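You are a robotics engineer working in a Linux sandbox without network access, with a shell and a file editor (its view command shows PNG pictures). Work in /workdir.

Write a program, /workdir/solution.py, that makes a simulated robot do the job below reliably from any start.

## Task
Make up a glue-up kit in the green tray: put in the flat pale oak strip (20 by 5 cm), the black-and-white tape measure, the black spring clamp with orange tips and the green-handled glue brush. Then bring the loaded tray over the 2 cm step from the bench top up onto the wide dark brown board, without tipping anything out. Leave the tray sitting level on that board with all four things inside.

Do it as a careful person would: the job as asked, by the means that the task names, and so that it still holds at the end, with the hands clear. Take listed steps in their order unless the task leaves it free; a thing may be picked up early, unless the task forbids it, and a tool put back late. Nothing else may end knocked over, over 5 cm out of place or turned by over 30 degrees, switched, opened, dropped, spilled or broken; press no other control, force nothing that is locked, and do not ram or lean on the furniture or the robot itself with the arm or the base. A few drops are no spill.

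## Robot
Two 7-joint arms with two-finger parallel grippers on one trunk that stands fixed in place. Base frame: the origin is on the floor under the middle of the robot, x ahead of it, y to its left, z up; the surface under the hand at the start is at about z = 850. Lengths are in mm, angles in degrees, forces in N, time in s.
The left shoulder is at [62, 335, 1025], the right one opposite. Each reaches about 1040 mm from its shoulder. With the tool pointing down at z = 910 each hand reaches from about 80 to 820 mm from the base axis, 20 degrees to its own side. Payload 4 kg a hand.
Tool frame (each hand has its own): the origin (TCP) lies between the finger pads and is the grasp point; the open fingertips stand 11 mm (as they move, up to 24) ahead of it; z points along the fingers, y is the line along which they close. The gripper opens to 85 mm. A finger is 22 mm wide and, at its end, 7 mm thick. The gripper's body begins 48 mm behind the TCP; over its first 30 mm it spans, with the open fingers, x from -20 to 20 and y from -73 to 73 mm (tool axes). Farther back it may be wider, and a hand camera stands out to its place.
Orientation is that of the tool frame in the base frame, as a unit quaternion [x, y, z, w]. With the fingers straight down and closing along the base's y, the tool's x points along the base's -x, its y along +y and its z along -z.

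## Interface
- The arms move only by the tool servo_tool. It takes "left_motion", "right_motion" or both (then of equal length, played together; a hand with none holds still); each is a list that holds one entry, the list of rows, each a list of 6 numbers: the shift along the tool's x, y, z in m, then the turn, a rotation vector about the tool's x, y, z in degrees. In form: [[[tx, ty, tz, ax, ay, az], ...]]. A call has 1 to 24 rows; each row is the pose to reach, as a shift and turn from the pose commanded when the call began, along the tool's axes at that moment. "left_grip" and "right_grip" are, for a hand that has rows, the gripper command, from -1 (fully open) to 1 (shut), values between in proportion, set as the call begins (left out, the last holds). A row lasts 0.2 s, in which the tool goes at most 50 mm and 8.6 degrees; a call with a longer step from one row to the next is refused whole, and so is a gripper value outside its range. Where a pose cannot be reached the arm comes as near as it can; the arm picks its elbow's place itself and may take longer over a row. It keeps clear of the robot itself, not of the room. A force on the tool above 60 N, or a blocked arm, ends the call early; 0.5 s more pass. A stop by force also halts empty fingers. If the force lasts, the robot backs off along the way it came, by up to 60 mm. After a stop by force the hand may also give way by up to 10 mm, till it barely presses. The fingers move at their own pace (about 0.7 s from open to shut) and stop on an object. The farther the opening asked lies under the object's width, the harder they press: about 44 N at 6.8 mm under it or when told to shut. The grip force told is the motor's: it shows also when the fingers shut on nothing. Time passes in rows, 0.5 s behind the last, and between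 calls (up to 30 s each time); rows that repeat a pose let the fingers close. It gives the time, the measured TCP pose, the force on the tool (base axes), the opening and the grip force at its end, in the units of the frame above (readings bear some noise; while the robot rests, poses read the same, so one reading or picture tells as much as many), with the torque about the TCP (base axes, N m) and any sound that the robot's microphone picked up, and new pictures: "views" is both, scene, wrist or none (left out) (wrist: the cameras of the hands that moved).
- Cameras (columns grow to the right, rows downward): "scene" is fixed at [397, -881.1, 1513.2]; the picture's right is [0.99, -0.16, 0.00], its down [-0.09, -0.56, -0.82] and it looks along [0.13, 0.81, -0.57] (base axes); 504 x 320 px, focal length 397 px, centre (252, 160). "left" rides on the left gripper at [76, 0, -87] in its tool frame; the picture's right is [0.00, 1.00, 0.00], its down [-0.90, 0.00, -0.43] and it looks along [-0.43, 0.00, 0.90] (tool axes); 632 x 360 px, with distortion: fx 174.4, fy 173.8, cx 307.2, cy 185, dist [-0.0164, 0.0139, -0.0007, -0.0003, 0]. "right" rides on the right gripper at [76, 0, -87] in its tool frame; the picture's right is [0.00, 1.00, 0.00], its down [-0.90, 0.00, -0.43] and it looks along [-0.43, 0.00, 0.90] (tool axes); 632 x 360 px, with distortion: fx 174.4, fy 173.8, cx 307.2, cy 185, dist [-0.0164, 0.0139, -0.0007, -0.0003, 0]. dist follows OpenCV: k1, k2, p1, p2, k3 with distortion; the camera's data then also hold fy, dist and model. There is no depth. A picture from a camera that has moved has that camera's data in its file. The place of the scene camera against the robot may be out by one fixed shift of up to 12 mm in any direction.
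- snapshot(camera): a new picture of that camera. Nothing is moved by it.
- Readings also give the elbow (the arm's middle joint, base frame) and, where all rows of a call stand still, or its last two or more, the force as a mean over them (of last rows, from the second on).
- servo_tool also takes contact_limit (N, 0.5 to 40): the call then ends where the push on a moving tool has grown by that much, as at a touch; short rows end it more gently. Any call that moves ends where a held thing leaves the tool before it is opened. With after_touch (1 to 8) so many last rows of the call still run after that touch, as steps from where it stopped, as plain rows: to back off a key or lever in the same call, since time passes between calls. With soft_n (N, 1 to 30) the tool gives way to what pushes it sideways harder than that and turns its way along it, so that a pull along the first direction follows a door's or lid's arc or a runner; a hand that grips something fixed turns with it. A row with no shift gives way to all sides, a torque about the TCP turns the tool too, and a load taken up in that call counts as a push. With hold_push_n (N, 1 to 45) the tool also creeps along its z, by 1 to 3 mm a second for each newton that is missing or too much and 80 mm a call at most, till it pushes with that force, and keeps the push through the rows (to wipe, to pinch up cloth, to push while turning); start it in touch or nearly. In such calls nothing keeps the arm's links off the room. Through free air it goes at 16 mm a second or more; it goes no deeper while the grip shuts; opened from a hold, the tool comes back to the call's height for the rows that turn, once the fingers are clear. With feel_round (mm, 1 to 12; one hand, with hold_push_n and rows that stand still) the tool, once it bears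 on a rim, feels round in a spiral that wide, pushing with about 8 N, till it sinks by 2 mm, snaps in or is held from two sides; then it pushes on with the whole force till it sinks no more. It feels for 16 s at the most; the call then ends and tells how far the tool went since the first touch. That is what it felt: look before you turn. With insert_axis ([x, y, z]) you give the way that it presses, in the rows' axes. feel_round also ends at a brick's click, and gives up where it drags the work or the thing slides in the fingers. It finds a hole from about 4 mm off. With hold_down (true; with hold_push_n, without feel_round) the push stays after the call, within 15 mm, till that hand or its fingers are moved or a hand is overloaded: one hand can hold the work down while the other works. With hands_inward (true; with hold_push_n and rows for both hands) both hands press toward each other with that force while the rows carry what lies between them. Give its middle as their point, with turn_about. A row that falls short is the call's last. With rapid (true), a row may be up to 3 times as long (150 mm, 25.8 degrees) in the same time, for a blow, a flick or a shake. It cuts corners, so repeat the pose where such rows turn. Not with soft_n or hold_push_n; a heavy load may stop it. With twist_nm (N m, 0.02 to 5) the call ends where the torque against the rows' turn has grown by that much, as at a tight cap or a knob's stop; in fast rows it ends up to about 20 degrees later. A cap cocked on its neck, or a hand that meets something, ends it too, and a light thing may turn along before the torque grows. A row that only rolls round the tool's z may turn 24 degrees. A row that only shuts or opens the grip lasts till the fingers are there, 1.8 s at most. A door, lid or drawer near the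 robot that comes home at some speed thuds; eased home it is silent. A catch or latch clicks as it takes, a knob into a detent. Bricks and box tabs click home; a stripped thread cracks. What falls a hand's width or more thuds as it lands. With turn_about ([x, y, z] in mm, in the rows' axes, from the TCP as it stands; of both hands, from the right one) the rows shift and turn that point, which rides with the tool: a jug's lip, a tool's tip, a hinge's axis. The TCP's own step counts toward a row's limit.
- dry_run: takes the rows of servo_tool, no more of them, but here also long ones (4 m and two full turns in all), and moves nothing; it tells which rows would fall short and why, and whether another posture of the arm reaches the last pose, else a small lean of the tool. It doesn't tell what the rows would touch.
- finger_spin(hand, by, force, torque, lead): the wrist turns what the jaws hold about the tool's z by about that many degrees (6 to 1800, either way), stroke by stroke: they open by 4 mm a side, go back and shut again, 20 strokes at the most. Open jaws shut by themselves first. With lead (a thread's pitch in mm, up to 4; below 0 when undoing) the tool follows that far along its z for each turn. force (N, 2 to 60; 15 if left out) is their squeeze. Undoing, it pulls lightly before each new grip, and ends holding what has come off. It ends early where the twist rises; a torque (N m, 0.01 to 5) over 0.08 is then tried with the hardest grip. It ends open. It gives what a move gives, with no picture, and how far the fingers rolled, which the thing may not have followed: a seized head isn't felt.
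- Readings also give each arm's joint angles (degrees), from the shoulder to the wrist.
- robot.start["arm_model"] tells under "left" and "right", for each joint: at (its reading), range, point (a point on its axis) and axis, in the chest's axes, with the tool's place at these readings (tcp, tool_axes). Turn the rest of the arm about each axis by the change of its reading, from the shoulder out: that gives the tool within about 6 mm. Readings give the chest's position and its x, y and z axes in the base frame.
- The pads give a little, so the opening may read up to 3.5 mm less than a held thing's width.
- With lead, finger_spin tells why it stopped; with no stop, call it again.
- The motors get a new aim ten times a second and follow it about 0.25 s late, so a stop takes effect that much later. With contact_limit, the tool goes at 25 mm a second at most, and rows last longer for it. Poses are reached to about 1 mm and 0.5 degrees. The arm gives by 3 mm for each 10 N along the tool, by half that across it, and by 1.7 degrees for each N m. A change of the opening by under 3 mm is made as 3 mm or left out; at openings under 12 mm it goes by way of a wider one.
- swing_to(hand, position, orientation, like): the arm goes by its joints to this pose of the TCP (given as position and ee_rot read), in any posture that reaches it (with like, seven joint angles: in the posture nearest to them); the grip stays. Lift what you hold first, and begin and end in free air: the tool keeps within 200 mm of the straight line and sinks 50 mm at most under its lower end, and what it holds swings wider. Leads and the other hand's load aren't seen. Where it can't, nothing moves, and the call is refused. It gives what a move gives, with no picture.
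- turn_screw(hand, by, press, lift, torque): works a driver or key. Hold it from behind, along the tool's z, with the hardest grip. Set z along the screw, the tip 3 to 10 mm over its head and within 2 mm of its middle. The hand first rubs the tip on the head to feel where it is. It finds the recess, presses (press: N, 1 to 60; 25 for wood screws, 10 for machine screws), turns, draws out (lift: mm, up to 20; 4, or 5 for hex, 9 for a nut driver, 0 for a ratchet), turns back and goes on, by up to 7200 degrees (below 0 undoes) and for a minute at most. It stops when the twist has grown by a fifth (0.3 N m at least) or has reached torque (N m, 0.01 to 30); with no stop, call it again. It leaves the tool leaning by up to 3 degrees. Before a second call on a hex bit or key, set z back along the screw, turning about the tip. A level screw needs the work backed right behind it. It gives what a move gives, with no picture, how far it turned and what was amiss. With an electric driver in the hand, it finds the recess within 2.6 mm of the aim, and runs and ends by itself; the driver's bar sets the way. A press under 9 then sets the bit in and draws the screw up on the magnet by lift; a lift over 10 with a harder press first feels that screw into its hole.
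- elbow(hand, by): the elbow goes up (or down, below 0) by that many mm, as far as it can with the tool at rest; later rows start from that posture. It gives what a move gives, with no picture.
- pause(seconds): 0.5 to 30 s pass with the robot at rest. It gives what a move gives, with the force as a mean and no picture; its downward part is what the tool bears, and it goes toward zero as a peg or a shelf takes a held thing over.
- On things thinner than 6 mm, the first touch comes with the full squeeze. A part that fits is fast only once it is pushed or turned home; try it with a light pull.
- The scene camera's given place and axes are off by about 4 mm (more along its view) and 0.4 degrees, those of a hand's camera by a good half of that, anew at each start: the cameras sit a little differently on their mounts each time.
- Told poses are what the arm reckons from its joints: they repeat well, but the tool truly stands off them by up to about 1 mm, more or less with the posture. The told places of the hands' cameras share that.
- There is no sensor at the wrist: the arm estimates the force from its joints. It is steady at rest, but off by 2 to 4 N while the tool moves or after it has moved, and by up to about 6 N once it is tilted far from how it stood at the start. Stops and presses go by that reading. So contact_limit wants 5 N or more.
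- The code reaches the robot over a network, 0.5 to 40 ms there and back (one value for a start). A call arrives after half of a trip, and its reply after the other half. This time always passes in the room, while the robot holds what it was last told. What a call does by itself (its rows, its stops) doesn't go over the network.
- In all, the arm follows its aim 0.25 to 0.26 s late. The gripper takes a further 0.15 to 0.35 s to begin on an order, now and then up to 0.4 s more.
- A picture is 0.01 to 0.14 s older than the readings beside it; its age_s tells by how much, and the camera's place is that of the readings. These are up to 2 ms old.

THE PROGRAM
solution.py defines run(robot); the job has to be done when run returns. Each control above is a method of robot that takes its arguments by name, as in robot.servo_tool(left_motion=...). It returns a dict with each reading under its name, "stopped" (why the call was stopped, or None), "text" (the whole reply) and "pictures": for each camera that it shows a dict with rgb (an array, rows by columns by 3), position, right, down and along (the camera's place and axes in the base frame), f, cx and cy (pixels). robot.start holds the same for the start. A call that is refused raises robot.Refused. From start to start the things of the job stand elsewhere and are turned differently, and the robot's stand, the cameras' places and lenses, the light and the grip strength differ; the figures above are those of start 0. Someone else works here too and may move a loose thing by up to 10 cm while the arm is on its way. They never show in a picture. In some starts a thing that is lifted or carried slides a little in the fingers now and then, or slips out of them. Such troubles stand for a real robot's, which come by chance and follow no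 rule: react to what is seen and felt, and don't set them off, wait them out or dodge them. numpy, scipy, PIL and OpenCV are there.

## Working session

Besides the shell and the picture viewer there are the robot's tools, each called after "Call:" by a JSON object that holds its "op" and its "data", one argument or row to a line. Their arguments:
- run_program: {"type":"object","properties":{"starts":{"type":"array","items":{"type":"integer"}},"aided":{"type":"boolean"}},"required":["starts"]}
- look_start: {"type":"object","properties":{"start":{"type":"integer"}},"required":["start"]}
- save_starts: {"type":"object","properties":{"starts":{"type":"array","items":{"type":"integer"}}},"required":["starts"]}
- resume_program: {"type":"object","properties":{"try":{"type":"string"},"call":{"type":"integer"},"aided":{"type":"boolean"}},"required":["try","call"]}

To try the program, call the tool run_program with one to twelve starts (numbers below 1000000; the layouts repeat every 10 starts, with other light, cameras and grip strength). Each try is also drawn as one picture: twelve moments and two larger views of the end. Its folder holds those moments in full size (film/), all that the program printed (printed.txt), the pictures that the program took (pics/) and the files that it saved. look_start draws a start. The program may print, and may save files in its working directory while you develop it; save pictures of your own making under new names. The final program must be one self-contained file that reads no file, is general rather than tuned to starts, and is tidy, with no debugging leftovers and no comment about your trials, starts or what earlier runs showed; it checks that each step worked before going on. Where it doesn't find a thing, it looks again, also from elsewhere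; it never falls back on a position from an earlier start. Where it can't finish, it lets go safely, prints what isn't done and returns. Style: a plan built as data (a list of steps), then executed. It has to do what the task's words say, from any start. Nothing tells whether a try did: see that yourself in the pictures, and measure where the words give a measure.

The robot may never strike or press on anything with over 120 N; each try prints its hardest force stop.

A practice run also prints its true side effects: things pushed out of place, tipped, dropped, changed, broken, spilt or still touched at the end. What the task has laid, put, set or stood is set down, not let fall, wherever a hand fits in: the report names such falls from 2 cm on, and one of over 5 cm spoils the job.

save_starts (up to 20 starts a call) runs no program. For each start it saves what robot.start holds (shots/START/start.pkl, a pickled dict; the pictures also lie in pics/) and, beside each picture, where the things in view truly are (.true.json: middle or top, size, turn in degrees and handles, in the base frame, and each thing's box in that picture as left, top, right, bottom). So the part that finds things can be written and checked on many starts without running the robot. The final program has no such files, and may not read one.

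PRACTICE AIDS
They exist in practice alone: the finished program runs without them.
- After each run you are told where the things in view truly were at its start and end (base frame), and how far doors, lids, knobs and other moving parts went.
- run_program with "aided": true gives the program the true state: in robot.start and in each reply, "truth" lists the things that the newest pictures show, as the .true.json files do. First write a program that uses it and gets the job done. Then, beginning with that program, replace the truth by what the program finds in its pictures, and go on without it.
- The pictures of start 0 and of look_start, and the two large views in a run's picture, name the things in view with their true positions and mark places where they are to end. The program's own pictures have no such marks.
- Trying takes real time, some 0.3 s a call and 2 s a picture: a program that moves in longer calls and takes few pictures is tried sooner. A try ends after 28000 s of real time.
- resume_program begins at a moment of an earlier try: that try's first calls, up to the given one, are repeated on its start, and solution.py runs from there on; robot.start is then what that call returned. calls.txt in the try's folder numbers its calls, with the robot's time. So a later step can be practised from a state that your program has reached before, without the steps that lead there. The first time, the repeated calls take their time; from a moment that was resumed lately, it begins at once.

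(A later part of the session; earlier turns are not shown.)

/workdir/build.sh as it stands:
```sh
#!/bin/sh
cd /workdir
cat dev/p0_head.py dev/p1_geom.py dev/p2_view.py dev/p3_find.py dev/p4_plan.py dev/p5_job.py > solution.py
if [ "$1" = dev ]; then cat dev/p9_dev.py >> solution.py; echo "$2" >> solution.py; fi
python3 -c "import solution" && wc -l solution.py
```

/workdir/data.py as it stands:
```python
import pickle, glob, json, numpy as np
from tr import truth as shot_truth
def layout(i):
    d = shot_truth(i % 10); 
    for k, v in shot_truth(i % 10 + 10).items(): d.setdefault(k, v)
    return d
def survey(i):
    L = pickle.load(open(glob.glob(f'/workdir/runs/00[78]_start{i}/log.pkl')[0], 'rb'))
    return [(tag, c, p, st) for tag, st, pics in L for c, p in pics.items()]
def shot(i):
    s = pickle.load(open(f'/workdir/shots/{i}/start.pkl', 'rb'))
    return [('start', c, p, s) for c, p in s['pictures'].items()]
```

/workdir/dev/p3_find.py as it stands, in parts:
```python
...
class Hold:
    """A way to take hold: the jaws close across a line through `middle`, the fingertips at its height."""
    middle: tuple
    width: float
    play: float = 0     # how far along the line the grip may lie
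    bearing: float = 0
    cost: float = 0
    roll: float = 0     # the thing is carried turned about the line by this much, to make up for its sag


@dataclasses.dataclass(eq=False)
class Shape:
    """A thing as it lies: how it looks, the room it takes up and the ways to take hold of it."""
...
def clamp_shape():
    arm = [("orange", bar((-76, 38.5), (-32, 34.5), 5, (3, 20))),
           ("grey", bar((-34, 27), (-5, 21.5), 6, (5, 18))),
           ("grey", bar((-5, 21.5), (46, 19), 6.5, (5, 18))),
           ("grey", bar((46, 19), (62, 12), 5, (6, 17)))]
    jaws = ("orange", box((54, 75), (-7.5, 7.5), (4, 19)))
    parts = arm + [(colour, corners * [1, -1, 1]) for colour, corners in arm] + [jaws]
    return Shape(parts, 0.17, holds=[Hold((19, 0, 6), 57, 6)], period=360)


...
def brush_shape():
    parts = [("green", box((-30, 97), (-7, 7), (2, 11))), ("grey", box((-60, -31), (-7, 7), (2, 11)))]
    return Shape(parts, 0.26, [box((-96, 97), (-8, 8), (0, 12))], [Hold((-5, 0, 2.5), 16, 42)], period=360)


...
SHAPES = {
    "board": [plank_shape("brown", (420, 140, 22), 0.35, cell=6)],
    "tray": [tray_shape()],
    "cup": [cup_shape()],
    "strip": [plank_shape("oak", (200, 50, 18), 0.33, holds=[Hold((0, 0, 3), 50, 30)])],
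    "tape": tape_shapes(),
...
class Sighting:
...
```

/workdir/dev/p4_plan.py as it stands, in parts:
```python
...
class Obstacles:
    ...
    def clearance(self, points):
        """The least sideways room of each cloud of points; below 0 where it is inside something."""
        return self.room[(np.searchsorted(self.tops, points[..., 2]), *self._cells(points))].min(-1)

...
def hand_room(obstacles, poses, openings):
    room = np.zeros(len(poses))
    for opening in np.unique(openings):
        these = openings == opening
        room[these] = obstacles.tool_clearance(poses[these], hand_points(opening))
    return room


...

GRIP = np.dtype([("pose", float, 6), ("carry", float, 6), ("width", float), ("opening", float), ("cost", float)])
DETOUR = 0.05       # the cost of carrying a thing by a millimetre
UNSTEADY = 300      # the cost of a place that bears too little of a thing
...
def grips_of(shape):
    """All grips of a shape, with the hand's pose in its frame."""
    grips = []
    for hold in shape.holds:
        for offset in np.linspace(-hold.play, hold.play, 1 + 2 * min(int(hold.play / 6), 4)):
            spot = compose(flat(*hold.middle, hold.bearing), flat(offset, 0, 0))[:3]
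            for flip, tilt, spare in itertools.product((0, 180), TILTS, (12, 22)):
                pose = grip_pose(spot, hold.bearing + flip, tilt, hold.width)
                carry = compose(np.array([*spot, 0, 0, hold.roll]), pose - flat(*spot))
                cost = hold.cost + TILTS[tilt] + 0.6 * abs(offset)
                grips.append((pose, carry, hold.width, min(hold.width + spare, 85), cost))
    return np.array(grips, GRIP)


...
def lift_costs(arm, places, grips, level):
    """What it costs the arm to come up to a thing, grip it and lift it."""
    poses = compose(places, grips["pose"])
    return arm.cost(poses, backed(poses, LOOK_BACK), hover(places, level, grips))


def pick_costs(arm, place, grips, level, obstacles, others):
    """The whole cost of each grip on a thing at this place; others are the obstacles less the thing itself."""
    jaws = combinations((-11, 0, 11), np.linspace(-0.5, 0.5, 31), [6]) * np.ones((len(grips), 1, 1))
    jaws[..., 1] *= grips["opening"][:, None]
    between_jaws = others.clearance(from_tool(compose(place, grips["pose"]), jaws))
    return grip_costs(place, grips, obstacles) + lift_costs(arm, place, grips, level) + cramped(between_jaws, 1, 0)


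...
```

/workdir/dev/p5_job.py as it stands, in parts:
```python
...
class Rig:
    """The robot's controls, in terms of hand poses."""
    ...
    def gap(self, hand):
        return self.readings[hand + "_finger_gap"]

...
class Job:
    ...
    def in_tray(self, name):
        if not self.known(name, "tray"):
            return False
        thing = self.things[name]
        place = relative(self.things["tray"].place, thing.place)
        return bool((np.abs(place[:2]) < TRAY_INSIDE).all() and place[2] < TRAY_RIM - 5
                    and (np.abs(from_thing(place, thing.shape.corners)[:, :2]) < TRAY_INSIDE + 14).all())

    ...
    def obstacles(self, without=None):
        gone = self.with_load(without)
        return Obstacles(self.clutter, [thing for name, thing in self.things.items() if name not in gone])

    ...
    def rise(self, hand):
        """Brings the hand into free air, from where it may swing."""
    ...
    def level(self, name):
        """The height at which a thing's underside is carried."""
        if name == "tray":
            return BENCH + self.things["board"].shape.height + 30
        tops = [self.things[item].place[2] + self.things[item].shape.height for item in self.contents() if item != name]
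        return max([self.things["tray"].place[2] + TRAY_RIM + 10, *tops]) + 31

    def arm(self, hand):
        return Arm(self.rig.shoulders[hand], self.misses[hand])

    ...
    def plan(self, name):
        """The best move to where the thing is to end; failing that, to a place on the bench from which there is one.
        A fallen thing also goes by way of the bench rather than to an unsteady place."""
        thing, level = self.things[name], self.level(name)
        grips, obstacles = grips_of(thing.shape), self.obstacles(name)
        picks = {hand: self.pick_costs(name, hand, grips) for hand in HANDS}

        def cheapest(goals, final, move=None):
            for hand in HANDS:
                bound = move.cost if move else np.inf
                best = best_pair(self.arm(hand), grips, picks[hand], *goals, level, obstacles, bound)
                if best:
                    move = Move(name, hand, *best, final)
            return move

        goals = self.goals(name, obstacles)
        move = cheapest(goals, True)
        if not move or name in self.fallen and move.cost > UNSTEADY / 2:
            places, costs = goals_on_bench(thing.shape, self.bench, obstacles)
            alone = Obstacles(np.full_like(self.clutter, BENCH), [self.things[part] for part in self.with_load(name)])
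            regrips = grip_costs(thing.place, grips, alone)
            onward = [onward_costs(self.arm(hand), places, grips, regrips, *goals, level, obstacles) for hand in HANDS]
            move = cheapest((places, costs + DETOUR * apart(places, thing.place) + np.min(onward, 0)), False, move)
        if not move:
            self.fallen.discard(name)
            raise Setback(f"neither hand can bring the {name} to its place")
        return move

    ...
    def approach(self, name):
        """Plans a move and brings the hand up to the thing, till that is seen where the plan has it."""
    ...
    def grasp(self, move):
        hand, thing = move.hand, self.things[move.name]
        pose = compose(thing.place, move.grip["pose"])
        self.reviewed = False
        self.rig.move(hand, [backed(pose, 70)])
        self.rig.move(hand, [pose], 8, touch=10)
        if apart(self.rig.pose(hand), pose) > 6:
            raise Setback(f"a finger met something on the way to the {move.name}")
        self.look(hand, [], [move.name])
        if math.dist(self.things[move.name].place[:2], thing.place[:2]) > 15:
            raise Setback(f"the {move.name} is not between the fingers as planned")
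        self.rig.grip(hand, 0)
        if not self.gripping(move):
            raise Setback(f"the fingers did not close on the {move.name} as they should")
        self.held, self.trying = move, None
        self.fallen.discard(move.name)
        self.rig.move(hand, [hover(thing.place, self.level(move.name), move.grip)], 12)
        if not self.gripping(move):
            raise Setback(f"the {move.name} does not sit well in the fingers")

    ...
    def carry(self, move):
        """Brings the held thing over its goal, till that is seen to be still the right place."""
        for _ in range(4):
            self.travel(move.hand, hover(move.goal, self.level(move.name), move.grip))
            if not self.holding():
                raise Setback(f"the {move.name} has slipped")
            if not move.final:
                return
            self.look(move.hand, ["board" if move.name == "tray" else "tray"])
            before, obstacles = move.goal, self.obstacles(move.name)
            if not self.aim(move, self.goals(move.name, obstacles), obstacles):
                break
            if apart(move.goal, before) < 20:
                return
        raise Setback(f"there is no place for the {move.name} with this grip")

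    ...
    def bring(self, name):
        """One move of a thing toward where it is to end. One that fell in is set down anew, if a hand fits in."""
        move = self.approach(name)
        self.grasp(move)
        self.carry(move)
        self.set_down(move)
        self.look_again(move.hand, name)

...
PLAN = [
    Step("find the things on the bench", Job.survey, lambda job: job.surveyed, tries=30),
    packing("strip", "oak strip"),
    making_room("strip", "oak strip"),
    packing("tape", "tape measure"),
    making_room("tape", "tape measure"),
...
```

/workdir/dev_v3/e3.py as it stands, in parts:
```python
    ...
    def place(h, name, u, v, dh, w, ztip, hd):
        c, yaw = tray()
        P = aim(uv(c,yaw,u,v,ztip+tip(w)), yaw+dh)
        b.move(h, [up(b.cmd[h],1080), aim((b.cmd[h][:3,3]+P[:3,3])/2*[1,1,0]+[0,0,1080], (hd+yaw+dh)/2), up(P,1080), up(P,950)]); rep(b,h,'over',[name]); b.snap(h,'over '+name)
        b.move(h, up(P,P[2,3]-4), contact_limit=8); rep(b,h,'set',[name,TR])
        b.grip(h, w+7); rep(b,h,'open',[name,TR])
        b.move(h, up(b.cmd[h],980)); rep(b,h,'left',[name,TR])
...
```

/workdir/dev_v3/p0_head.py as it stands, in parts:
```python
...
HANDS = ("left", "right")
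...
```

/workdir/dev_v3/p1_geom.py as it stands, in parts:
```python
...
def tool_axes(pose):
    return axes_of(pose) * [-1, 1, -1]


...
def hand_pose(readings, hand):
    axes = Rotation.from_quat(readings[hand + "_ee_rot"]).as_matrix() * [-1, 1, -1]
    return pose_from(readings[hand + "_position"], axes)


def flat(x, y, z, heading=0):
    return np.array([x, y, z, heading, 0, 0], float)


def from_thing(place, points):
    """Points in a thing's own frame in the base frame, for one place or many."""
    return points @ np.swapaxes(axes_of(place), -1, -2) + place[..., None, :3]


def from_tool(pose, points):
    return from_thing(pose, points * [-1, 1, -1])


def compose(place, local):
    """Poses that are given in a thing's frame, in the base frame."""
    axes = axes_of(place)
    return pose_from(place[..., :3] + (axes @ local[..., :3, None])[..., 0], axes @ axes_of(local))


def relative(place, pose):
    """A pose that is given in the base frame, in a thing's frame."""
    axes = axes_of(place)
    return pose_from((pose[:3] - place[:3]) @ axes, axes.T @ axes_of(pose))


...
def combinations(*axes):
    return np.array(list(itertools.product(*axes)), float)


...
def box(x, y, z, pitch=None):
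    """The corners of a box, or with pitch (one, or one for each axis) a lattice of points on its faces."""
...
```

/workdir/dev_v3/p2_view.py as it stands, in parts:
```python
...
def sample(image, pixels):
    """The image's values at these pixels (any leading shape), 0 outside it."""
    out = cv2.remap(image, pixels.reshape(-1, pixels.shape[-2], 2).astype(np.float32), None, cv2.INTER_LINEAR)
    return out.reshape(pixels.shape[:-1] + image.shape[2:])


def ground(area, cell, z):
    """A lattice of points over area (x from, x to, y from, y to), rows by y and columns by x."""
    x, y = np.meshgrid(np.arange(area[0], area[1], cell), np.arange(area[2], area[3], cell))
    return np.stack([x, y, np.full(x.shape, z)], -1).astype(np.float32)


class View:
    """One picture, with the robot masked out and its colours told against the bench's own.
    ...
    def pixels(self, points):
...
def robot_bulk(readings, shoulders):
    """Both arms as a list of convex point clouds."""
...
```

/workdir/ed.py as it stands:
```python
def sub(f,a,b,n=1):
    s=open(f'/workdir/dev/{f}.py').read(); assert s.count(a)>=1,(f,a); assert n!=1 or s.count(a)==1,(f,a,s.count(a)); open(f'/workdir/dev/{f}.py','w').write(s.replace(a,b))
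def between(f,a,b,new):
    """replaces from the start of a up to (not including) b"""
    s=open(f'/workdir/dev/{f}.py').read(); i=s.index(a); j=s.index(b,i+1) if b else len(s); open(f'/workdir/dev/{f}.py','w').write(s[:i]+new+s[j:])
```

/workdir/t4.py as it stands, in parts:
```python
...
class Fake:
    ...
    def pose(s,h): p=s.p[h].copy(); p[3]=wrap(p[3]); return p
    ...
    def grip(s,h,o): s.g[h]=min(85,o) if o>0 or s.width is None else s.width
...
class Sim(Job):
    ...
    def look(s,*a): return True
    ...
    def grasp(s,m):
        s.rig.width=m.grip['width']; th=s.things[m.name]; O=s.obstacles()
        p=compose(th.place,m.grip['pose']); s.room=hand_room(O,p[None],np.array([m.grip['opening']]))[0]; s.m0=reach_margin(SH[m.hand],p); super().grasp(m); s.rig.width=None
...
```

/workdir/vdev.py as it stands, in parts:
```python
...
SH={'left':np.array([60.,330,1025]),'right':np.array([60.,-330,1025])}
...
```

```bash
cd /workdir && ls runs/033_start242; for f in runs/*/dev.txt; do awk -v F=$f '/^GRASP|^CARRY|^SET_DOWN/{s=$0} /left the tool/&&/^  #/{print F, substr(s,1,45), $4,$5, $(NF-2)} /has slipped|does not sit well/&&/^SETBACK/{print F, substr(s,1,45), $0}' $f; done | cut -c1-170; ls runs/*/dev.txt | wc -l; grep -l "left the tool\|slipped" runs/*/printed.txt | wc -l; grep -H "Setback" runs/024*/printed.txt | cut -c1-200
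```

```text
calls.txt
clutter.npy
dev.txt
film
film.png
log.pkl
pics
printed.txt
solution.py
runs/013_start51/dev.txt GRASP tray left grip 118,9.4,47,90,-35,0.0 op SETBACK in grasp the tray has slipped
runs/013_start51/dev.txt GRASP tray left grip 118,9.4,47,90,-35,0.0 op SETBACK in grasp the tray has slipped
runs/013_start51/dev.txt GRASP tray left grip 118,9.4,47,90,-35,0.0 op SETBACK in grasp the tray has slipped
runs/013_start51/dev.txt GRASP tray left grip 118,9.4,47,90,-35,0.0 op SETBACK in grasp the tray has slipped
runs/013_start51/dev.txt GRASP tray left grip 118,9.4,47,90,-35,0.0 op SETBACK in grasp the tray has slipped
runs/013_start51/dev.txt GRASP tray left grip 118,9.4,47,90,-35,0.0 op SETBACK in grasp the tray has slipped
runs/013_start51/dev.txt GRASP tray left grip 118,9.4,47,90,-35,0.0 op SETBACK in grasp the tray has slipped
runs/013_start53/dev.txt GRASP tray right grip -118,9.4,47,90,-35,0.0  SETBACK in grasp the tray has slipped
runs/013_start53/dev.txt GRASP tray right grip -118,12,46,90,-45,0.0 o SETBACK in grasp the tray has slipped
runs/013_start53/dev.txt GRASP tray right grip -118,12,46,90,-45,0.0 o SETBACK in grasp the tray has slipped
runs/013_start53/dev.txt GRASP tray right grip -118,9.4,47,90,-35,0.0  SETBACK in grasp the tray has slipped
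runs/013_start53/dev.txt GRASP tray right grip -118,9.4,47,90,-35,0.0  SETBACK in grasp the tray has slipped
runs/013_start53/dev.txt GRASP tray right grip -118,9.4,47,90,-35,0.0  SETBACK in grasp the tray has slipped
runs/013_start53/dev.txt GRASP tray right grip -118,9.4,47,90,-35,0.0  SETBACK in grasp the tray has slipped
runs/013_start54/dev.txt CARRY tray right grip -118,0.0,45,90,0.0,0.0  SETBACK in carry the tray has slipped
runs/013_start57/dev.txt GRASP tray right grip 118,6.9,55,90,-25,0.0 o SETBACK in grasp the tray has slipped
runs/013_start57/dev.txt GRASP tray right grip 118,6.9,55,90,-25,0.0 o SETBACK in grasp the tray has slipped
runs/013_start57/dev.txt GRASP tray right grip 118,6.9,55,90,-25,0.0 o SETBACK in grasp the tray has slipped
runs/013_start57/dev.txt GRASP tray right grip 118,6.9,55,90,-25,0.0 o SETBACK in grasp the tray has slipped
runs/013_start57/dev.txt GRASP tray right grip 118,6.9,55,90,-25,0.0 o SETBACK in grasp the tray has slipped
runs/013_start57/dev.txt GRASP tray right grip 118,6.9,55,90,-25,0.0 o SETBACK in grasp the tray has slipped
runs/013_start57/dev.txt GRASP tray right grip 118,6.9,48,90,-25,0.0 o SETBACK in grasp the tray has slipped
runs/013_start58/dev.txt GRASP tray right grip -118,-30,47,90,35,0.0 o SETBACK in grasp the tray has slipped
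runs/013_start58/dev.txt GRASP tray right grip -118,-30,47,90,35,0.0 o SETBACK in grasp the tray has slipped
runs/013_start58/dev.txt GRASP tray right grip -118,-30,47,90,35,0.0 o SETBACK in grasp the tray has slipped
runs/013_start58/dev.txt GRASP tray right grip -118,-30,47,90,35,0.0 o SETBACK in grasp the tray has slipped
runs/013_start58/dev.txt GRASP tray right grip -118,-30,47,90,35,0.0 o SETBACK in grasp the tray has slipped
runs/013_start58/dev.txt GRASP tray right grip -118,-30,47,90,35,0.0 o SETBACK in grasp the tray has slipped
runs/013_start58/dev.txt GRASP tray right grip -118,-30,47,90,35,0.0 o SETBACK in grasp the tray has slipped
runs/013_start59/dev.txt GRASP tray right grip -118,0.0,52,90,0.0,0.0  SETBACK in grasp the tray has slipped
runs/013_start59/dev.txt GRASP tray right grip -118,0.0,52,90,0.0,0.0  SETBACK in grasp the tray has slipped
runs/013_start59/dev.txt GRASP tray right grip -118,0.0,52,270,0.0,0.0 SETBACK in grasp the tray has slipped
runs/013_start59/dev.txt GRASP tray right grip -118,0.0,52,90,0.0,0.0  SETBACK in grasp the tray has slipped
runs/013_start59/dev.txt GRASP tray right grip -118,0.0,52,90,0.0,0.0  SETBACK in grasp the tray has slipped
runs/013_start59/dev.txt GRASP tray right grip -118,0.0,52,270,0.0,0.0 SETBACK in grasp the tray has slipped
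runs/017_start64/dev.txt GRASP clamp left grip 22,0.0,28,0.0,-15 open  l 382,-221,939,135,-17,49 the
runs/017_start66/dev.txt GRASP strip right grip -5.5,0.0,27,180,-25 op r 730,-72,962,138,-26,0.5 0.3,11,-86,15
runs/017_start66/dev.txt GRASP brush left grip -5.0,0.0,27,0.0,0.0 ope l 378,262,945,43,0.0,-0.3 -0.1,-48,-68,3.2
runs/023_start67/dev.txt GRASP brush left grip -9.2,0.0,29,0.0,15 open l 423,319,973,148,15,0.1 -10,-9.1,-94,-11
runs/025_start202/dev.txt GRASP strip right grip -3.4,0.0,26,180,-15 op r 626,95,959,-175,-15,0.0 2.8,1.3,-83,-2.2
runs/025_start202/dev.txt CARRY clamp right grip 19,0.0,26,180,0.0 open r 305,-134,976,111,0.2,-0.1 13,-2.3,-102,-13
runs/025_start202/dev.txt GRASP brush right grip -5.0,0.0,27,0.0,0.0 op r 422,148,923,132,-0.1,-0.0 0.3,-14,-46,2.2
runs/025_start202/dev.txt CARRY tray right grip 0.0,78,38,0.0,0.0 open  r 495,-379,940,168,-0.3,-4.3 -31,13,-57,-8.6
runs/025_start205/dev.txt GRASP brush left grip -5.0,0.0,27,180,0.0 ope l 381,69,925,61,-0.2,-0.1 5.4,-12,-49,17
runs/026_start214/dev.txt CARRY strip left grip 3.4,0.0,26,0.0,-15 open l 480,287,966,74,-14,-0.3 39,-29,-90,-0.5
runs/026_start214/dev.txt GRASP strip left grip 3.4,0.0,26,0.0,-15 open l 520,319,925,74,-15,-0.0 -0.8,-1.9,-49,1.2
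runs/026_start225/dev.txt CARRY tape right grip 0.0,0.0,47,180,0.0 open r 444,-214,989,-152,-0.1,0.0 179,14,-101,15
runs/026_start225/dev.txt GRASP brush left grip -5.0,0.0,27,0.0,0.0 ope l 380,333,968,-152,0.1,0.2 2.6,-0.0,-92,-0.1
runs/026_start225/dev.txt GRASP brush left grip -5.0,0.0,27,0.0,0.0 ope l 379,332,931,-152,-0.2,0.3 0.0,-18,-54,13
runs/029_start233/dev.txt GRASP brush left grip -0.8,0.0,29,0.0,-15 ope l 448,440,970,66,-15,-0.1 -4.7,-34,-91,-12
runs/029_start238/dev.txt GRASP strip left grip 0.0,0.0,24,180,0.0 open l 630,192,954,-175,-0.2,0.0 0.2,0.4,-80,-2.9
runs/029_start238/dev.txt GRASP strip left grip 0.0,0.0,24,0.0,0.0 open l 380,-138,965,-87,0.3,-0.2 -6.2,13,-87,4.2
runs/029_start238/dev.txt GRASP brush left grip -5.0,0.0,27,180,0.0 ope l 567,321,952,-178,0.2,-0.0 0.1,1.4,-75,0.8
runs/033_start244/dev.txt GRASP clamp right grip 19,0.0,26,0.0,0.0 open r 305,-19,976,165,-0.1,-0.2 36,2.3,-102,-0.2
runs/033_start244/dev.txt GRASP clamp right grip 19,0.0,26,0.0,0.0 open r 382,-300,964,-68,0.1,0.3 13,1.4,-85,-0.2
58
19
runs/024_start202/printed.txt:Setback while trying to put the tape measure in the tray: the tape is not to be seen
runs/024_start203/printed.txt:Setback while trying to put the glue brush in the tray: the brush is not between the fingers as planned
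runs/024_start205/printed.txt:Setback while trying to take the hands clear and look at the result: there is no free way for the right hand
runs/024_start205/printed.txt:Setback while trying to find the things on the bench: there is no free way for the right hand
runs/024_start208/printed.txt:Setback while trying to put the spring clamp in the tray: a finger met something on the way to the clamp
runs/024_start209/printed.txt:Setback while trying to put the oak strip in the tray: stopped in row 6 (left hand): the held thing left the tool; the commanded pose is now the measured one
runs/024_start209/printed.txt:Setback while trying to put the tape measure in the tray: the tape met something above its place
```

```bash
cd /workdir && python3 - <<'E'
import cv2,numpy as np
ims=[]
for s in (231,248,242,244):
    im=cv2.imread(f'runs/033_start{s}/film.png'); ims.append(im[600:1000,0:640])
cv2.imwrite('v/m.png',np.vstack([np.hstack(ims[:2]),np.hstack(ims[2:])]))
E
for s in 231 248; do awk '/^INJECT/{p=1} p' runs/033_start$s/dev.txt | grep -E "^[A-Z]|locate (clamp)" | cut -c1-150 | head -9; done
```

```text
INJECT clamp 0.83 526,-187,952,-33,0.1,-0.4
SETBACK in carry injected drop
RECOVER
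    locate clamp ok 0 at 531,-187,883,326,-19,-20 q0.31 s4.1 moved 5 err -1.0,-1.6,42,0.6 TILT28
APPROACH clamp
SETBACK in approach neither hand can bring the clamp to its place
RECOVER
    locate clamp ok 0 at 531,-187,883,326,-19,-20 q0.30 s4.1 moved 0 err -1.0,-1.6,42,0.6 TILT28
APPROACH clamp
INJECT clamp 0.83 320,-85,952,-44,0.2,-0.2
SETBACK in carry injected drop
RECOVER
    locate clamp ok 0 at 285,-104,891,284,12,37 q0.28 s1.9 moved 40 err 3.1,10,18,-3.0 TILT43 BAD
APPROACH clamp
SETBACK in approach neither hand can bring the clamp to its place
RECOVER
    locate clamp ok 0 at 285,-104,891,284,12,37 q0.28 s1.9 moved 0 err 3.1,10,18,-3.0 TILT43 BAD
APPROACH clamp
```

View /workdir/v/m.png

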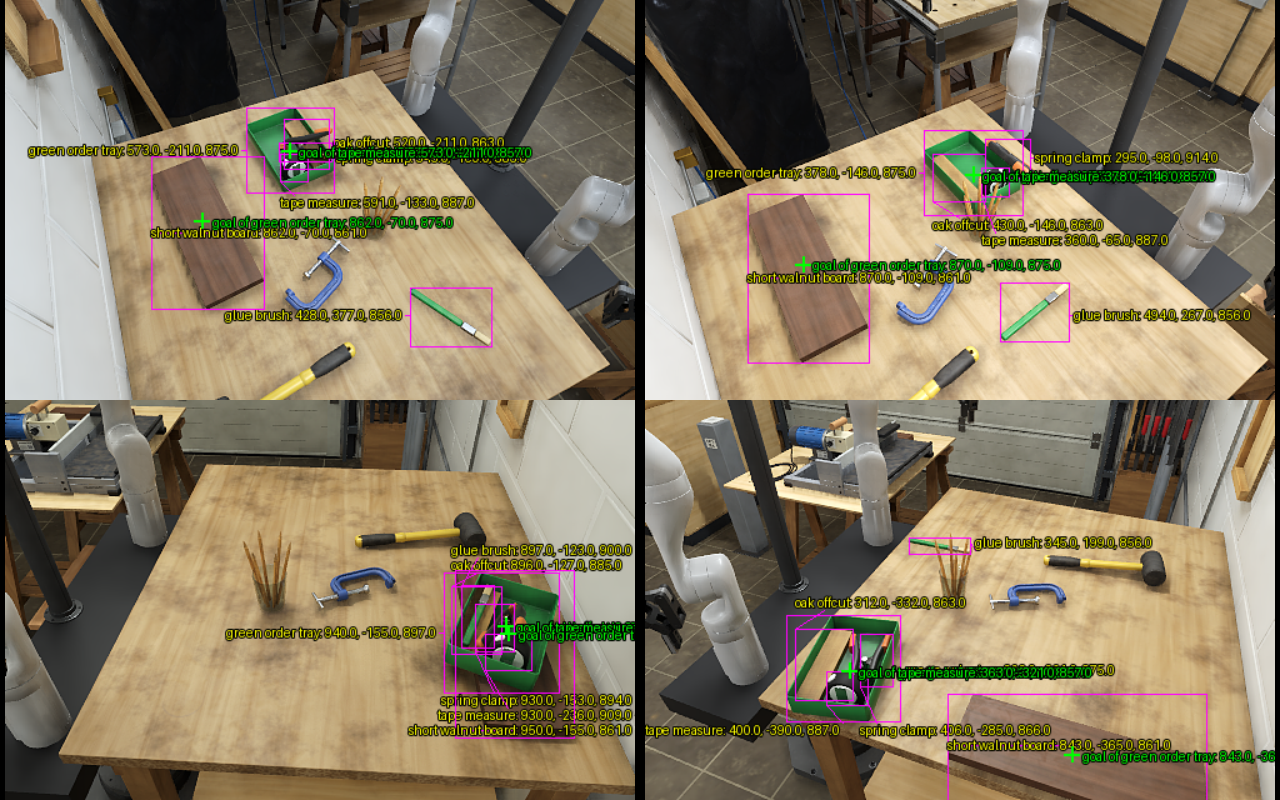

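```bash
cd /workdir && python3 - <<'E'
from ed import *
sub('p5_job',"""            self.look(move.hand, ["board" if move.name == "tray" else "tray"])
""","""            if move.name == "tray":
                self.look(move.hand, [], ["board"])     # the tray may hide it
            else:
                self.look(move.hand, ["tray"])
""")
sub('p5_job',"""        self.look(hand, [], [move.name])
""","""        self.look(hand, [], ["tray", "board"] if move.name == "tray" else [move.name])
""")
sub('p5_job',"""        if not move:
            self.fallen.discard(name)
            raise""","""        if not move:
            raise""")
sub('p5_job',"""One that fell in is set down anew, if a hand fits in.\"\"\"
        move = self.approach(name)
        self.grasp(move)
""","""One that fell in is set down anew, if it can be taken.\"\"\"
        try:
            move = self.approach(name)
            self.grasp(move)
        finally:
            if self.in_tray(name):
                self.fallen.discard(name)
""")
E
cat > t20.py <<'E'
# why no grip? loads the last state of a logged run
from t4 import *
def load(run,k=-1):
    P,A=pickle.load(open(f'runs/{run}/log.pkl','rb')); j=Sim(0); j.bench=A
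    H=np.load(f'runs/{run}/clutter.npy').astype(np.float32)+850; H[H>=1105]=1750; j.clutter=H
    j.things={n:Sighting(SHAPES[n][i],p.copy()) for n,(i,p) in P[k][5].items()}; return j
def why(j,name):
    th=j.things[name]; G=grips_of(th.shape); O,Oo=j.obstacles(),j.obstacles(name); lv=j.level(name)
    print(name,th.place.round(),'in tray frame',relative(j.things['tray'].place,th.place).round(),j.in_tray(name))
    P=compose(th.place,G['pose']); r=hand_room(O,P,G['opening']); r2=hand_room(Oo,P,G['opening'])
    jaws = combinations((-11, 0, 11), np.linspace(-0.5, 0.5, 31), [6]) * np.ones((len(G), 1, 1)); jaws[..., 1] *= G["opening"][:, None]
    bj=Oo.clearance(from_tool(P,jaws))
    print(' grips',len(G),'room>-3',(r>-3).sum(),'max',r.max().round(),'| others only',(r2>-3).sum(),r2.max().round(),'| between',(bj>=0).sum(),'| all',((r>-3)&(bj>=0)).sum(),'| lift',[(lift_costs(j.arm(h),th.place,G,lv)<np.inf).sum() for h in HANDS], 'picks',[(j.pick_costs(name,h,G)<np.inf).sum() for h in HANDS])
if __name__=='__main__':
    for run,name in (('033_start231','clamp'),('033_start248','clamp'),('033_start242','clamp')): why(load(run),name)
E
python3 t20.py
```

```text
clamp [ 531. -187.  883.  326.  -19.  -20.] in tray frame [  28.   40.   33. -129.  -19.  -20.] False
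 grips 96 room>-3 0 max -6.0 | others only 0 -6.0 | between 96 | all 0 | lift [np.int64(18), np.int64(42)] picks [np.int64(0), np.int64(0)]
clamp [ 286. -104.  891.  285.   12.   37.] in tray frame [  42.   93.   41. -166.   12.   37.] False
 grips 96 room>-3 70 max 7.0 | others only 96 45.0 | between 96 | all 70 | lift [np.int64(0), np.int64(0)] picks [np.int64(0), np.int64(0)]
clamp [ 952. -159.  900.   63.  -13.  -41.] in tray frame [ -1.  13.  28. 177. -13. -41.] True
 grips 96 room>-3 0 max -15.0 | others only 0 -15.0 | between 2 | all 0 | lift [np.int64(0), np.int64(0)] picks [np.int64(0), np.int64(0)]
```

```bash
cd /workdir && grep -n '"pose"\]' dev/p4_plan.py dev/p5_job.py && python3 - <<'E'
import json,glob
f=glob.glob('/workdir/shots/0/pics/*scene.true.json')[0]
for t in (lambda j: j if isinstance(j,list) else j.get('things',j))(json.load(open(f))):
    if t['name'] in('spring clamp','glue brush'): print(t)
E
ls runs/033_start246/pics | head -40 | tr '\n' ' '; grep -n "GRASP clamp" -A8 runs/033_start246/dev.txt | head -12 | cut -c1-140
```

```text
dev/p4_plan.py:122:    poses = compose(place, grips["pose"])
dev/p4_plan.py:129:    poses = compose(places, grips["pose"])
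dev/p4_plan.py:137:    between_jaws = others.clearance(from_tool(compose(place, grips["pose"]), jaws))
dev/p4_plan.py:152:        poses = compose(goal, grip["pose"])
dev/p5_job.py:142:        return compose(self.rig.pose(self.held.hand), relative(self.held.grip["pose"], flat(0, 0, 0)))
dev/p5_job.py:369:            self.trying = move.hand, compose(before, move.grip["pose"])
dev/p5_job.py:380:        pose = compose(thing.place, move.grip["pose"])
dev/p5_job.py:425:        pose = compose(move.goal, move.grip["pose"])
{'name': 'glue brush', 'centre': [444.0, 323.0, 856.0], 'size': [195.0, 16.0, 12.0], 'yaw': -166.0, 'tilt': 0, 'foot_top_z': [850.0, 862.0], 'box': [177, 109, 232, 123]}
{'name': 'spring clamp', 'centre': [299.0, 115.0, 862.0], 'size': [152.0, 43.0, 23.0], 'yaw': -103.0, 'tilt': 2, 'foot_top_z': [849.0, 876.0], 'handles': [[286.0, 155.0, 861.0]], 'box': [146, 136, 175, 168]}
000_left.json 000_left.png 000_right.json 000_right.png 000_scene.json 000_scene.png 003_left.json 003_left.png 005_left.json 005_left.png 010_right.json 010_right.png 012_right.json 012_right.png 015_scene.json 015_scene.png 020_left.json 020_left.png 021_scene.json 021_scene.png 024_left.json 024_left.png 025_scene.json 025_scene.png 031_left.json 031_left.png 032_scene.json 032_scene.png 040_left.json 040_left.png 041_scene.json 041_scene.png 054_left.json 054_left.png 055_scene.json 055_scene.png 063_right.json 063_right.png 064_scene.json 064_scene.png 111:GRASP clamp right grip 19,0.0,26,180,0.0 open 79 goal 439,-272,854,-116 
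112-  #77 t155.5 servo r 254,78,946,117,-0.0,0.0 m16 gap 79.2 F -1.5,-1.4,2.7 J 64,0.0,0.0,61,-128     
113-  #78 t158.8 servo r 253,78,874,117,-0.0,0.0 m15 gap 79.2 F 1.1,-1.9,1.9 J 65,0.1,-0.1,50,-127 limit    
114-  #79 snap right pic25
115-  #80 snap scene pic26
116-    locate clamp ok 0 at 245,96,850,297 q0.30 s1.2 moved 1 err -0.4,-0.9,3.0,-0.1 TILT4
117-  #81 t160.9 servo r 253,78,876,117,-0.0,0.0 m15 gap 57.6 F 0.9,-2.1,1.8 J 65,0.1,-0.1,50,-127     
118-  #82 t163.2 servo r 253,78,977,117,0.1,-0.1 m15 gap 57.6 F -1.2,-2.0,-2.4 J 65,0.4,-0.2,66,-127    inhand -0.2,0.6,-2.2,-1.4 tilt 3 
119-CARRY clamp right grip 19,0.0,26,180,0.0 open 79 goal 439,-272,854,-116 
--
155:GRASP clamp right grip 19,0.0,26,180,0.0 open 79 goal 442,-269,854,-116 
156-  #106 t221.0 servo r 440,-248,960,81,10,27 m26 gap 78.8 F 0.2,-2.0,2.3 J 0.9,-0.3,-14,88,-95     
```

```bash
cd /workdir && cat > t21.py <<'E'
from vdev import *
import sys
P,A=pickle.load(open(f'runs/{sys.argv[1]}/log.pkl','rb')); out=[]
for k in map(int,sys.argv[2:]):
    n,cam,pic,rd,T,th,held,off=P[k]; pic=dict(pic)
    if cam in off and cam!='scene': pic['position']=pic['position']+tool_axes(hand_pose(rd,cam))@off[cam]
    v=View(pic,robot_bulk(rd,SH)); pl=th['clamp'][1]
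    g=ground((-100,100,-60,60),0.25,0); g[...,2]=14; im=sample(pic['rgb'],v.pixels(from_thing(pl,g.reshape(-1,3))).reshape(*g.shape[:2],2))[...,::-1].copy()
    for c,p in SHAPES['clamp'][0].parts: cv2.polylines(im,[cv2.convexHull(np.int32((p[:,:2]+[100,60])*4))],True,(255,0,0),1)
    out.append(im)
cv2.imwrite('v/m.png',np.vstack(out))
E
python3 t21.py 033_start246 23 25
```

```text
(no output)
```

View /workdir/v/m.png

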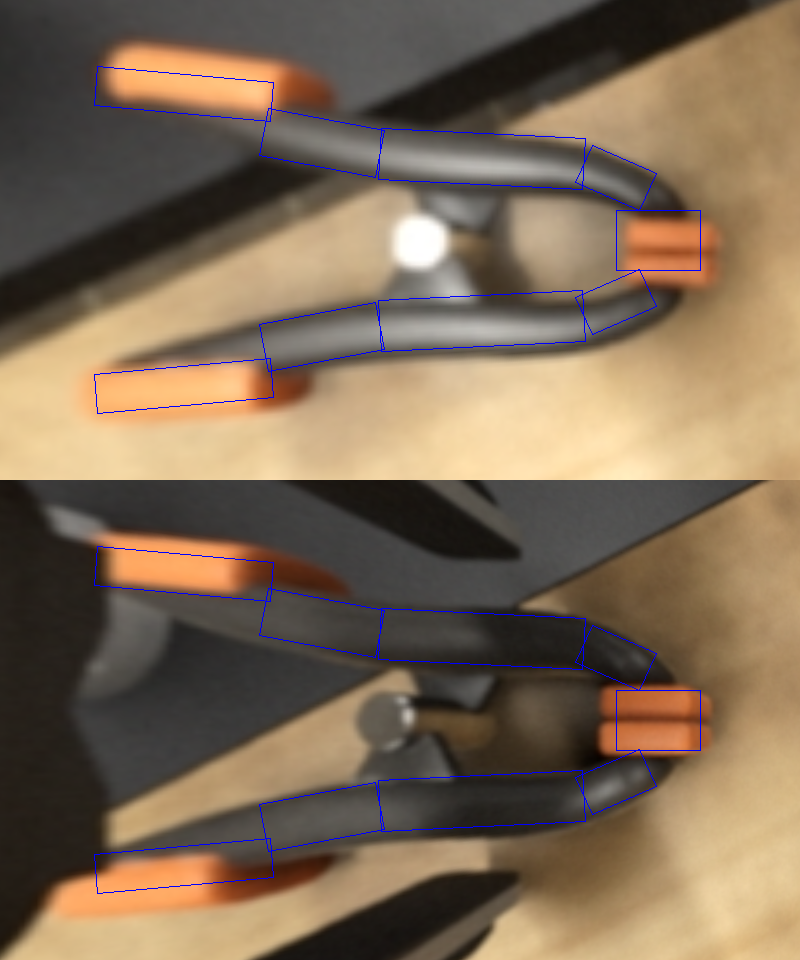

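```bash
cd /workdir && python3 - <<'E'
from ed import *
sub('p3_find',"""    roll: float = 0     # the thing is carried turned about the line by this much, to make up for its sag
""","""    roll: float = 0     # the thing is carried turned about the line by this much, to make up for its sag
    slim: bool = False  # the jaws may close level however the thing leans, since it turns to suit them
""")
sub('p3_find',"""    return Shape(parts, 0.17, holds=[Hold((19, 0, 6), 57, 6)], period=360)
""","""    holds = [Hold((19, 0, 6), 57, 6), Hold((63, 0, 6), 17, cost=70, slim=True)]
    holds += [Hold((-50, 35 * side, 6), 13, 6, bearing=-8 * side, cost=80, slim=True) for side in (1, -1)]
    return Shape(parts, 0.17, holds=holds, period=360)
""")
sub('p3_find',"""    return Shape(parts, 0.26, [box((-96, 97), (-8, 8), (0, 12))], [Hold((-5, 0, 2.5), 16, 42)], period=360)
""","""    holds = [Hold((-5, 0, 2.5), 16, 42, slim=True)]
    return Shape(parts, 0.26, [box((-96, 97), (-8, 8), (0, 12))], holds, period=360)
""")
sub('p4_plan',"""GRIP = np.dtype([("pose", float, 6), ("carry", float, 6), ("width", float), ("opening", float), ("cost", float)])
""","""GRIP = np.dtype([("spot", float, 6), ("pose", float, 6), ("carry", float, 6),
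                 ("width", float), ("opening", float), ("slim", bool), ("cost", float)])
""")
sub('p4_plan',"""                grips.append((pose, carry, hold.width, min(hold.width + spare, 85), cost))
    return np.array(grips, GRIP)
""","""                grips.append((flat(*spot), pose, carry, hold.width, min(hold.width + spare, 85), hold.slim, cost))
    return np.array(grips, GRIP)


def taking(place, grip):
    \"\"\"The hand's pose for taking a thing at this place.\"\"\"
    unroll = place * [0, 0, 0, 0, 0, 1] * np.expand_dims(grip["slim"], -1)
    return compose(place, compose(grip["spot"] - unroll, grip["pose"] - grip["spot"]))
""")
sub('p4_plan','poses = compose(place, grips["pose"])','poses = taking(place, grips)')
sub('p4_plan','poses = compose(places, grips["pose"])','poses = taking(places, grips)')
sub('p4_plan','from_tool(compose(place, grips["pose"]), jaws)','from_tool(taking(place, grips), jaws)')
sub('p5_job','compose(before, move.grip["pose"])','taking(before, move.grip)')
sub('p5_job','pose = compose(thing.place, move.grip["pose"])','pose = taking(thing.place, move.grip)')
E
sed -i "s/P=compose(th.place,G\['pose'\])/P=taking(th.place,G)/" t20.py; cat >> t20.py <<'E'
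    for run,name in (('033_start231','clamp'),('033_start248','clamp')):
        j=load(run); j.fallen.add(name); t0=time.time()
        try: m=j.plan(name); print(m.hand,m.cost,m.grip['pose'].round(),m.goal.round(),m.final,taking(j.things[name].place,m.grip).round(),time.time()-t0)
        except Setback as e: print(e,time.time()-t0)
E
python3 t20.py
```

```text
clamp [ 531. -187.  883.  326.  -19.  -20.] in tray frame [  28.   40.   33. -129.  -19.  -20.] False
 grips 320 room>-3 158 max 8.0 | others only 188 184.0 | between 320 | all 158 | lift [np.int64(68), np.int64(192)] picks [np.int64(39), np.int64(120)]
clamp [ 286. -104.  891.  285.   12.   37.] in tray frame [  42.   93.   41. -166.   12.   37.] False
 grips 320 room>-3 178 max 7.0 | others only 319 80.0 | between 320 | all 178 | lift [np.int64(112), np.int64(146)] picks [np.int64(77), np.int64(73)]
clamp [ 952. -159.  900.   63.  -13.  -41.] in tray frame [ -1.  13.  28. 177. -13. -41.] True
 grips 320 room>-3 90 max 4.0 | others only 114 23.0 | between 170 | all 90 | lift [np.int64(0), np.int64(0)] picks [np.int64(0), np.int64(0)]
right 208.7785653790385 [-50. -35.  30.   8.   0.   0.] [ 402. -228.  850.  300.    0.    0.] False [ 486. -194.  939.  -26.  -19.    3.] 2.7879137992858887
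right 78.76000032424926 [ 67.   0.  32.   0. -15.   0.] [ 356. -177.  854.   91.    0.    0.] True [ 297. -162.  936.  -75.   -3.    0.] 0.8233914375305176
```

```bash
cd /workdir && for s in 231 248; do awk '/^INJECT/{p=1} p' runs/033_start$s/dev.txt | head -9 | cut -c1-90; done; cat > /tmp/res.py <<'E'
_init3=Rig.__init__
def _i(self,robot):
    robot.start.setdefault('chest position',[0,0,1025]); robot.start['pictures'].setdefault('scene',{'rgb':np.zeros(3)}); _init3(self,robot)
Rig.__init__=_i
_sv=Job.survey
def _sv2(self):
    if self.clutter is None:
        self.fallen|=set(FALLEN)
        for h in HANDS: self.rise(h); self.rig.grip(h,85)
    _sv(self)
PLAN[0].act=_sv2
E
./build.sh dev "$(cat /tmp/res.py)
FALLEN=['clamp']"
```

```text
INJECT clamp 0.83 526,-187,952,-33,0.1,-0.4
  #87 t178.0 servo r 542,-197,977,147,-0.1,0.4 m43 gap 83.3 F 1.3,-1.1,-1.5 J 45,51,-27,76
  #88 t180.1 servo r 542,-197,977,147,-0.1,0.4 m43 gap 0.0 F 1.4,-1.1,-1.5 J 45,51,-27,76,
SETBACK in carry injected drop
RECOVER
  #89 t181.2 servo r 542,-197,977,147,-0.1,0.4 m43 gap 0.0 F 1.3,-1.0,-1.4 J 45,51,-27,76,
  #90 t182.7 servo r 542,-197,977,147,-0.1,0.4 m43 gap 9.9 F 1.3,-1.1,-1.4 J 45,51,-27,76,
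  #91 t183.7 servo r 542,-197,992,147,-0.2,0.4 m41 gap 9.9 F -0.1,-1.2,-2.5 J 45,52,-27,78
  #92 t185.2 servo r 542,-197,1100,147,-0.2,0.3 m23 gap 9.9 F 0.4,0.4,-1.8 J 42,52,-24,96,
INJECT clamp 0.83 320,-85,952,-44,0.2,-0.2
  #85 t178.3 servo r 334,-98,978,136,0.1,0.4 m50 gap 83.5 F 0.8,0.1,1.5 J 75,43,-10,63,-72
  #86 t180.4 servo r 334,-98,978,136,0.1,0.4 m50 gap 0.0 F 0.8,0.1,1.4 J 75,43,-10,63,-72 
SETBACK in carry injected drop
RECOVER
  #87 t181.6 servo r 334,-98,978,136,0.1,0.4 m50 gap 0.0 F 0.8,0.1,1.5 J 75,43,-10,63,-72 
  #88 t183.1 servo r 334,-98,978,136,0.1,0.4 m50 gap 9.9 F 0.8,0.2,1.5 J 75,43,-10,63,-72 
  #89 t184.0 servo r 334,-98,993,136,0.1,0.3 m49 gap 9.9 F 1.1,-0.1,0.0 J 76,43,-9.2,66,-7
  #90 t185.4 servo r 334,-98,1099,136,0.1,0.3 m30 gap 9.9 F 0.2,0.7,1.7 J 77,42,-4.7,84,-7
1649 solution.py
```

Call:
{"op": "resume_program", "data": {
  "try": "runs/033_start231",
  "call": 92,
  "aided": true
}}

```text
start 231: the program ran to its end; ended at 1099 s after 245 calls; force stops 0; side effects: none; picture: runs/034_start231/film.png
truly, at the start (base frame, mm): oak offcut middle [630.0, 277.0, 859.0], turned 5.0 degrees; green order tray middle [577.0, -211.0, 875.0], turned 95.0 degrees; glue brush middle [428.0, 377.0, 856.0], turned -62.0 degrees; spring clamp middle [309.0, 39.0, 862.0], turned -171.0 degrees; tape measure middle [711.0, -17.0, 883.0], turned 33.0 degrees; short walnut board middle [862.0, -70.0, 861.0], turned -85.0 degrees; pencil middle [460.0, 138.0, 928.0], turned 120.0 degrees; pencil middle [446.0, 115.0, 928.0], turned 180.0 degrees; pencil middle [488.0, 138.0, 928.0], turned 60.0 degrees; pencil middle [460.0, 92.0, 928.0], turned -120.0 degrees; pencil middle [502.0, 115.0, 928.0], turned 0.0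 degrees; pencil middle [488.0, 92.0, 928.0], turned -60.0 degrees; pencil cup middle [474.0, 115.0, 893.0], turned 0.0 degrees; g clamp middle [650.0, 176.0, 863.0], turned 25.0 degrees
truly, at the end (base frame, mm): oak offcut middle [520.0, -211.0, 863.0], turned -85.0 degrees; green order tray middle [573.0, -211.0, 875.0], turned 95.0 degrees; glue brush middle [428.0, 377.0, 856.0], turned -62.0 degrees; spring clamp middle [545.0, -169.0, 883.0], turned -35.0 degrees; tape measure middle [591.0, -133.0, 887.0], turned 5.0 degrees; short walnut board middle [862.0, -70.0, 861.0], turned -85.0 degrees
Setback while trying to find the things on the bench: not found: clamp
Setback while trying to find the things on the bench: not found: clamp
Setback while trying to find the things on the bench: not found: clamp
Setback while trying to find the things on the bench: not found: clamp
Setback while trying to find the things on the bench: not found: clamp
Setback while trying to find the things on the bench: not found: clamp
Setback while trying to find the things on the bench: not found: clamp
Not done: find the things on the bench
Not done: put the spring clamp in the tray
Not done: put the glue brush in the tray
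Not done: bring the tray up onto the board
Not done: take the hands clear and look at the result
```

Call:
{"op": "resume_program", "data": {
  "try": "runs/033_start248",
  "call": 90,
  "aided": true
}}

```text
start 248: the program ran to its end; ended at 977 s after 245 calls; force stops 0; side effects: none; picture: runs/035_start248/film.png
truly, at the start (base frame, mm): oak offcut middle [630.0, 192.0, 859.0], turned 5.0 degrees; green order tray middle [372.0, -146.0, 875.0], turned 92.0 degrees; glue brush middle [494.0, 267.0, 856.0], turned 5.0 degrees; spring clamp middle [347.0, 159.0, 862.0], turned 129.0 degrees; tape measure middle [605.0, -66.0, 883.0], turned 56.0 degrees; short walnut board middle [870.0, -109.0, 861.0], turned 88.0 degrees; pencil middle [460.0, 53.0, 928.0], turned 120.0 degrees; pencil middle [488.0, 53.0, 928.0], turned 60.0 degrees; pencil middle [460.0, 7.0, 928.0], turned -120.0 degrees; pencil middle [446.0, 30.0, 928.0], turned 180.0 degrees; pencil middle [488.0, 7.0, 928.0], turned -60.0 degrees; pencil middle [502.0, 30.0, 928.0], turned 0.0 degrees; pencil cup middle [474.0, 30.0, 893.0], turned 0.0 degrees; g clamp middle [650.0, 91.0, 863.0], turned 25.0 degrees
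truly, at the end (base frame, mm): oak offcut middle [430.0, -146.0, 863.0], turned 92.0 degrees; green order tray middle [378.0, -146.0, 875.0], turned 92.0 degrees; glue brush middle [494.0, 267.0, 856.0], turned 5.0 degrees; spring clamp middle [295.0, -98.0, 914.0], turned -73.0 degrees; tape measure middle [360.0, -65.0, 887.0], turned -179.0 degrees; short walnut board middle [870.0, -109.0, 861.0], turned 88.0 degrees
Setback while trying to find the things on the bench: not found: clamp
Setback while trying to find the things on the bench: not found: clamp
Setback while trying to find the things on the bench: not found: clamp
Setback while trying to find the things on the bench: not found: clamp
Setback while trying to find the things on the bench: not found: clamp
Setback while trying to find the things on the bench: not found: clamp
Setback while trying to find the things on the bench: not found: clamp
Not done: find the things on the bench
Not done: put the spring clamp in the tray
Not done: put the glue brush in the tray
Not done: bring the tray up onto the board
Not done: take the hands clear and look at the result
```

```bash
cd /workdir && for r in runs/034_* runs/035_*; do echo == $r; grep -E "^(GRASP|SETBACK|SET_DOWN)|locate clamp|inhand|SOUND" $r/dev.txt | sed -E 's/ F .* inhand/ inhand/' | cut -c1-140 | awk '/^GRASP brush/{exit} 1' | head -40; done
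```

```text
== runs/034_start231
    locate clamp MISSED
    locate clamp MISSED
    locate clamp MISSED
    locate clamp MISSED
    locate clamp MISSED
    locate clamp MISSED
    locate clamp MISSED
    locate clamp MISSED
    locate clamp MISSED
    locate clamp MISSED
    locate clamp MISSED
    locate clamp MISSED
    locate clamp MISSED
    locate clamp MISSED
    locate clamp MISSED
    locate clamp MISSED
    locate clamp MISSED
    locate clamp MISSED
    locate clamp MISSED
    locate clamp MISSED
    locate clamp MISSED
    locate clamp MISSED
    locate clamp MISSED
    locate clamp MISSED
    locate clamp MISSED
    locate clamp MISSED
    locate clamp MISSED
    locate clamp MISSED
    locate clamp MISSED
    locate clamp MISSED
    locate clamp MISSED
    locate clamp MISSED
    locate clamp MISSED
    locate clamp MISSED
    locate clamp MISSED
    locate clamp MISSED
    locate clamp MISSED
    locate clamp MISSED
    locate clamp MISSED
    locate clamp MISSED
== runs/035_start248
    locate clamp MISSED
    locate clamp MISSED
    locate clamp MISSED
    locate clamp MISSED
    locate clamp MISSED
    locate clamp MISSED
    locate clamp MISSED
    locate clamp MISSED
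    locate clamp MISSED
    locate clamp MISSED
    locate clamp MISSED
    locate clamp MISSED
    locate clamp MISSED
    locate clamp MISSED
    locate clamp MISSED
    locate clamp MISSED
    locate clamp MISSED
    locate clamp MISSED
    locate clamp MISSED
    locate clamp MISSED
    locate clamp MISSED
    locate clamp MISSED
    locate clamp MISSED
    locate clamp MISSED
    locate clamp MISSED
    locate clamp MISSED
    locate clamp MISSED
    locate clamp MISSED
    locate clamp MISSED
    locate clamp MISSED
    locate clamp MISSED
    locate clamp MISSED
    locate clamp MISSED
    locate clamp MISSED
    locate clamp MISSED
    locate clamp MISSED
    locate clamp MISSED
    locate clamp MISSED
    locate clamp MISSED
    locate clamp MISSED
```

```bash
cd /workdir && cat > /tmp/res.py <<'E'
_init3=Rig.__init__
def _i(self,robot):
    robot.start.setdefault('chest position',[0,0,1025]); robot.start['pictures'].setdefault('scene',{'rgb':np.zeros(3)}); _init3(self,robot)
Rig.__init__=_i
_sv=Job.survey
def _sv2(self):
    if self.clutter is None:
        self.fallen|=set(FALLEN)
        low=min(HANDS,key=lambda h:self.rig.gap(h))
        for n in FALLEN: self.things[n]=Sighting(SHAPES[n][0],flat(*self.rig.pose(low)[:2],850,self.rig.pose(low)[3]))
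        for h in HANDS: self.rise(h); self.rig.grip(h,85)
    _sv(self)
PLAN[0].act=_sv2
E
./build.sh dev "$(cat /tmp/res.py)
FALLEN=['clamp']"
```

```text
1651 solution.py
```

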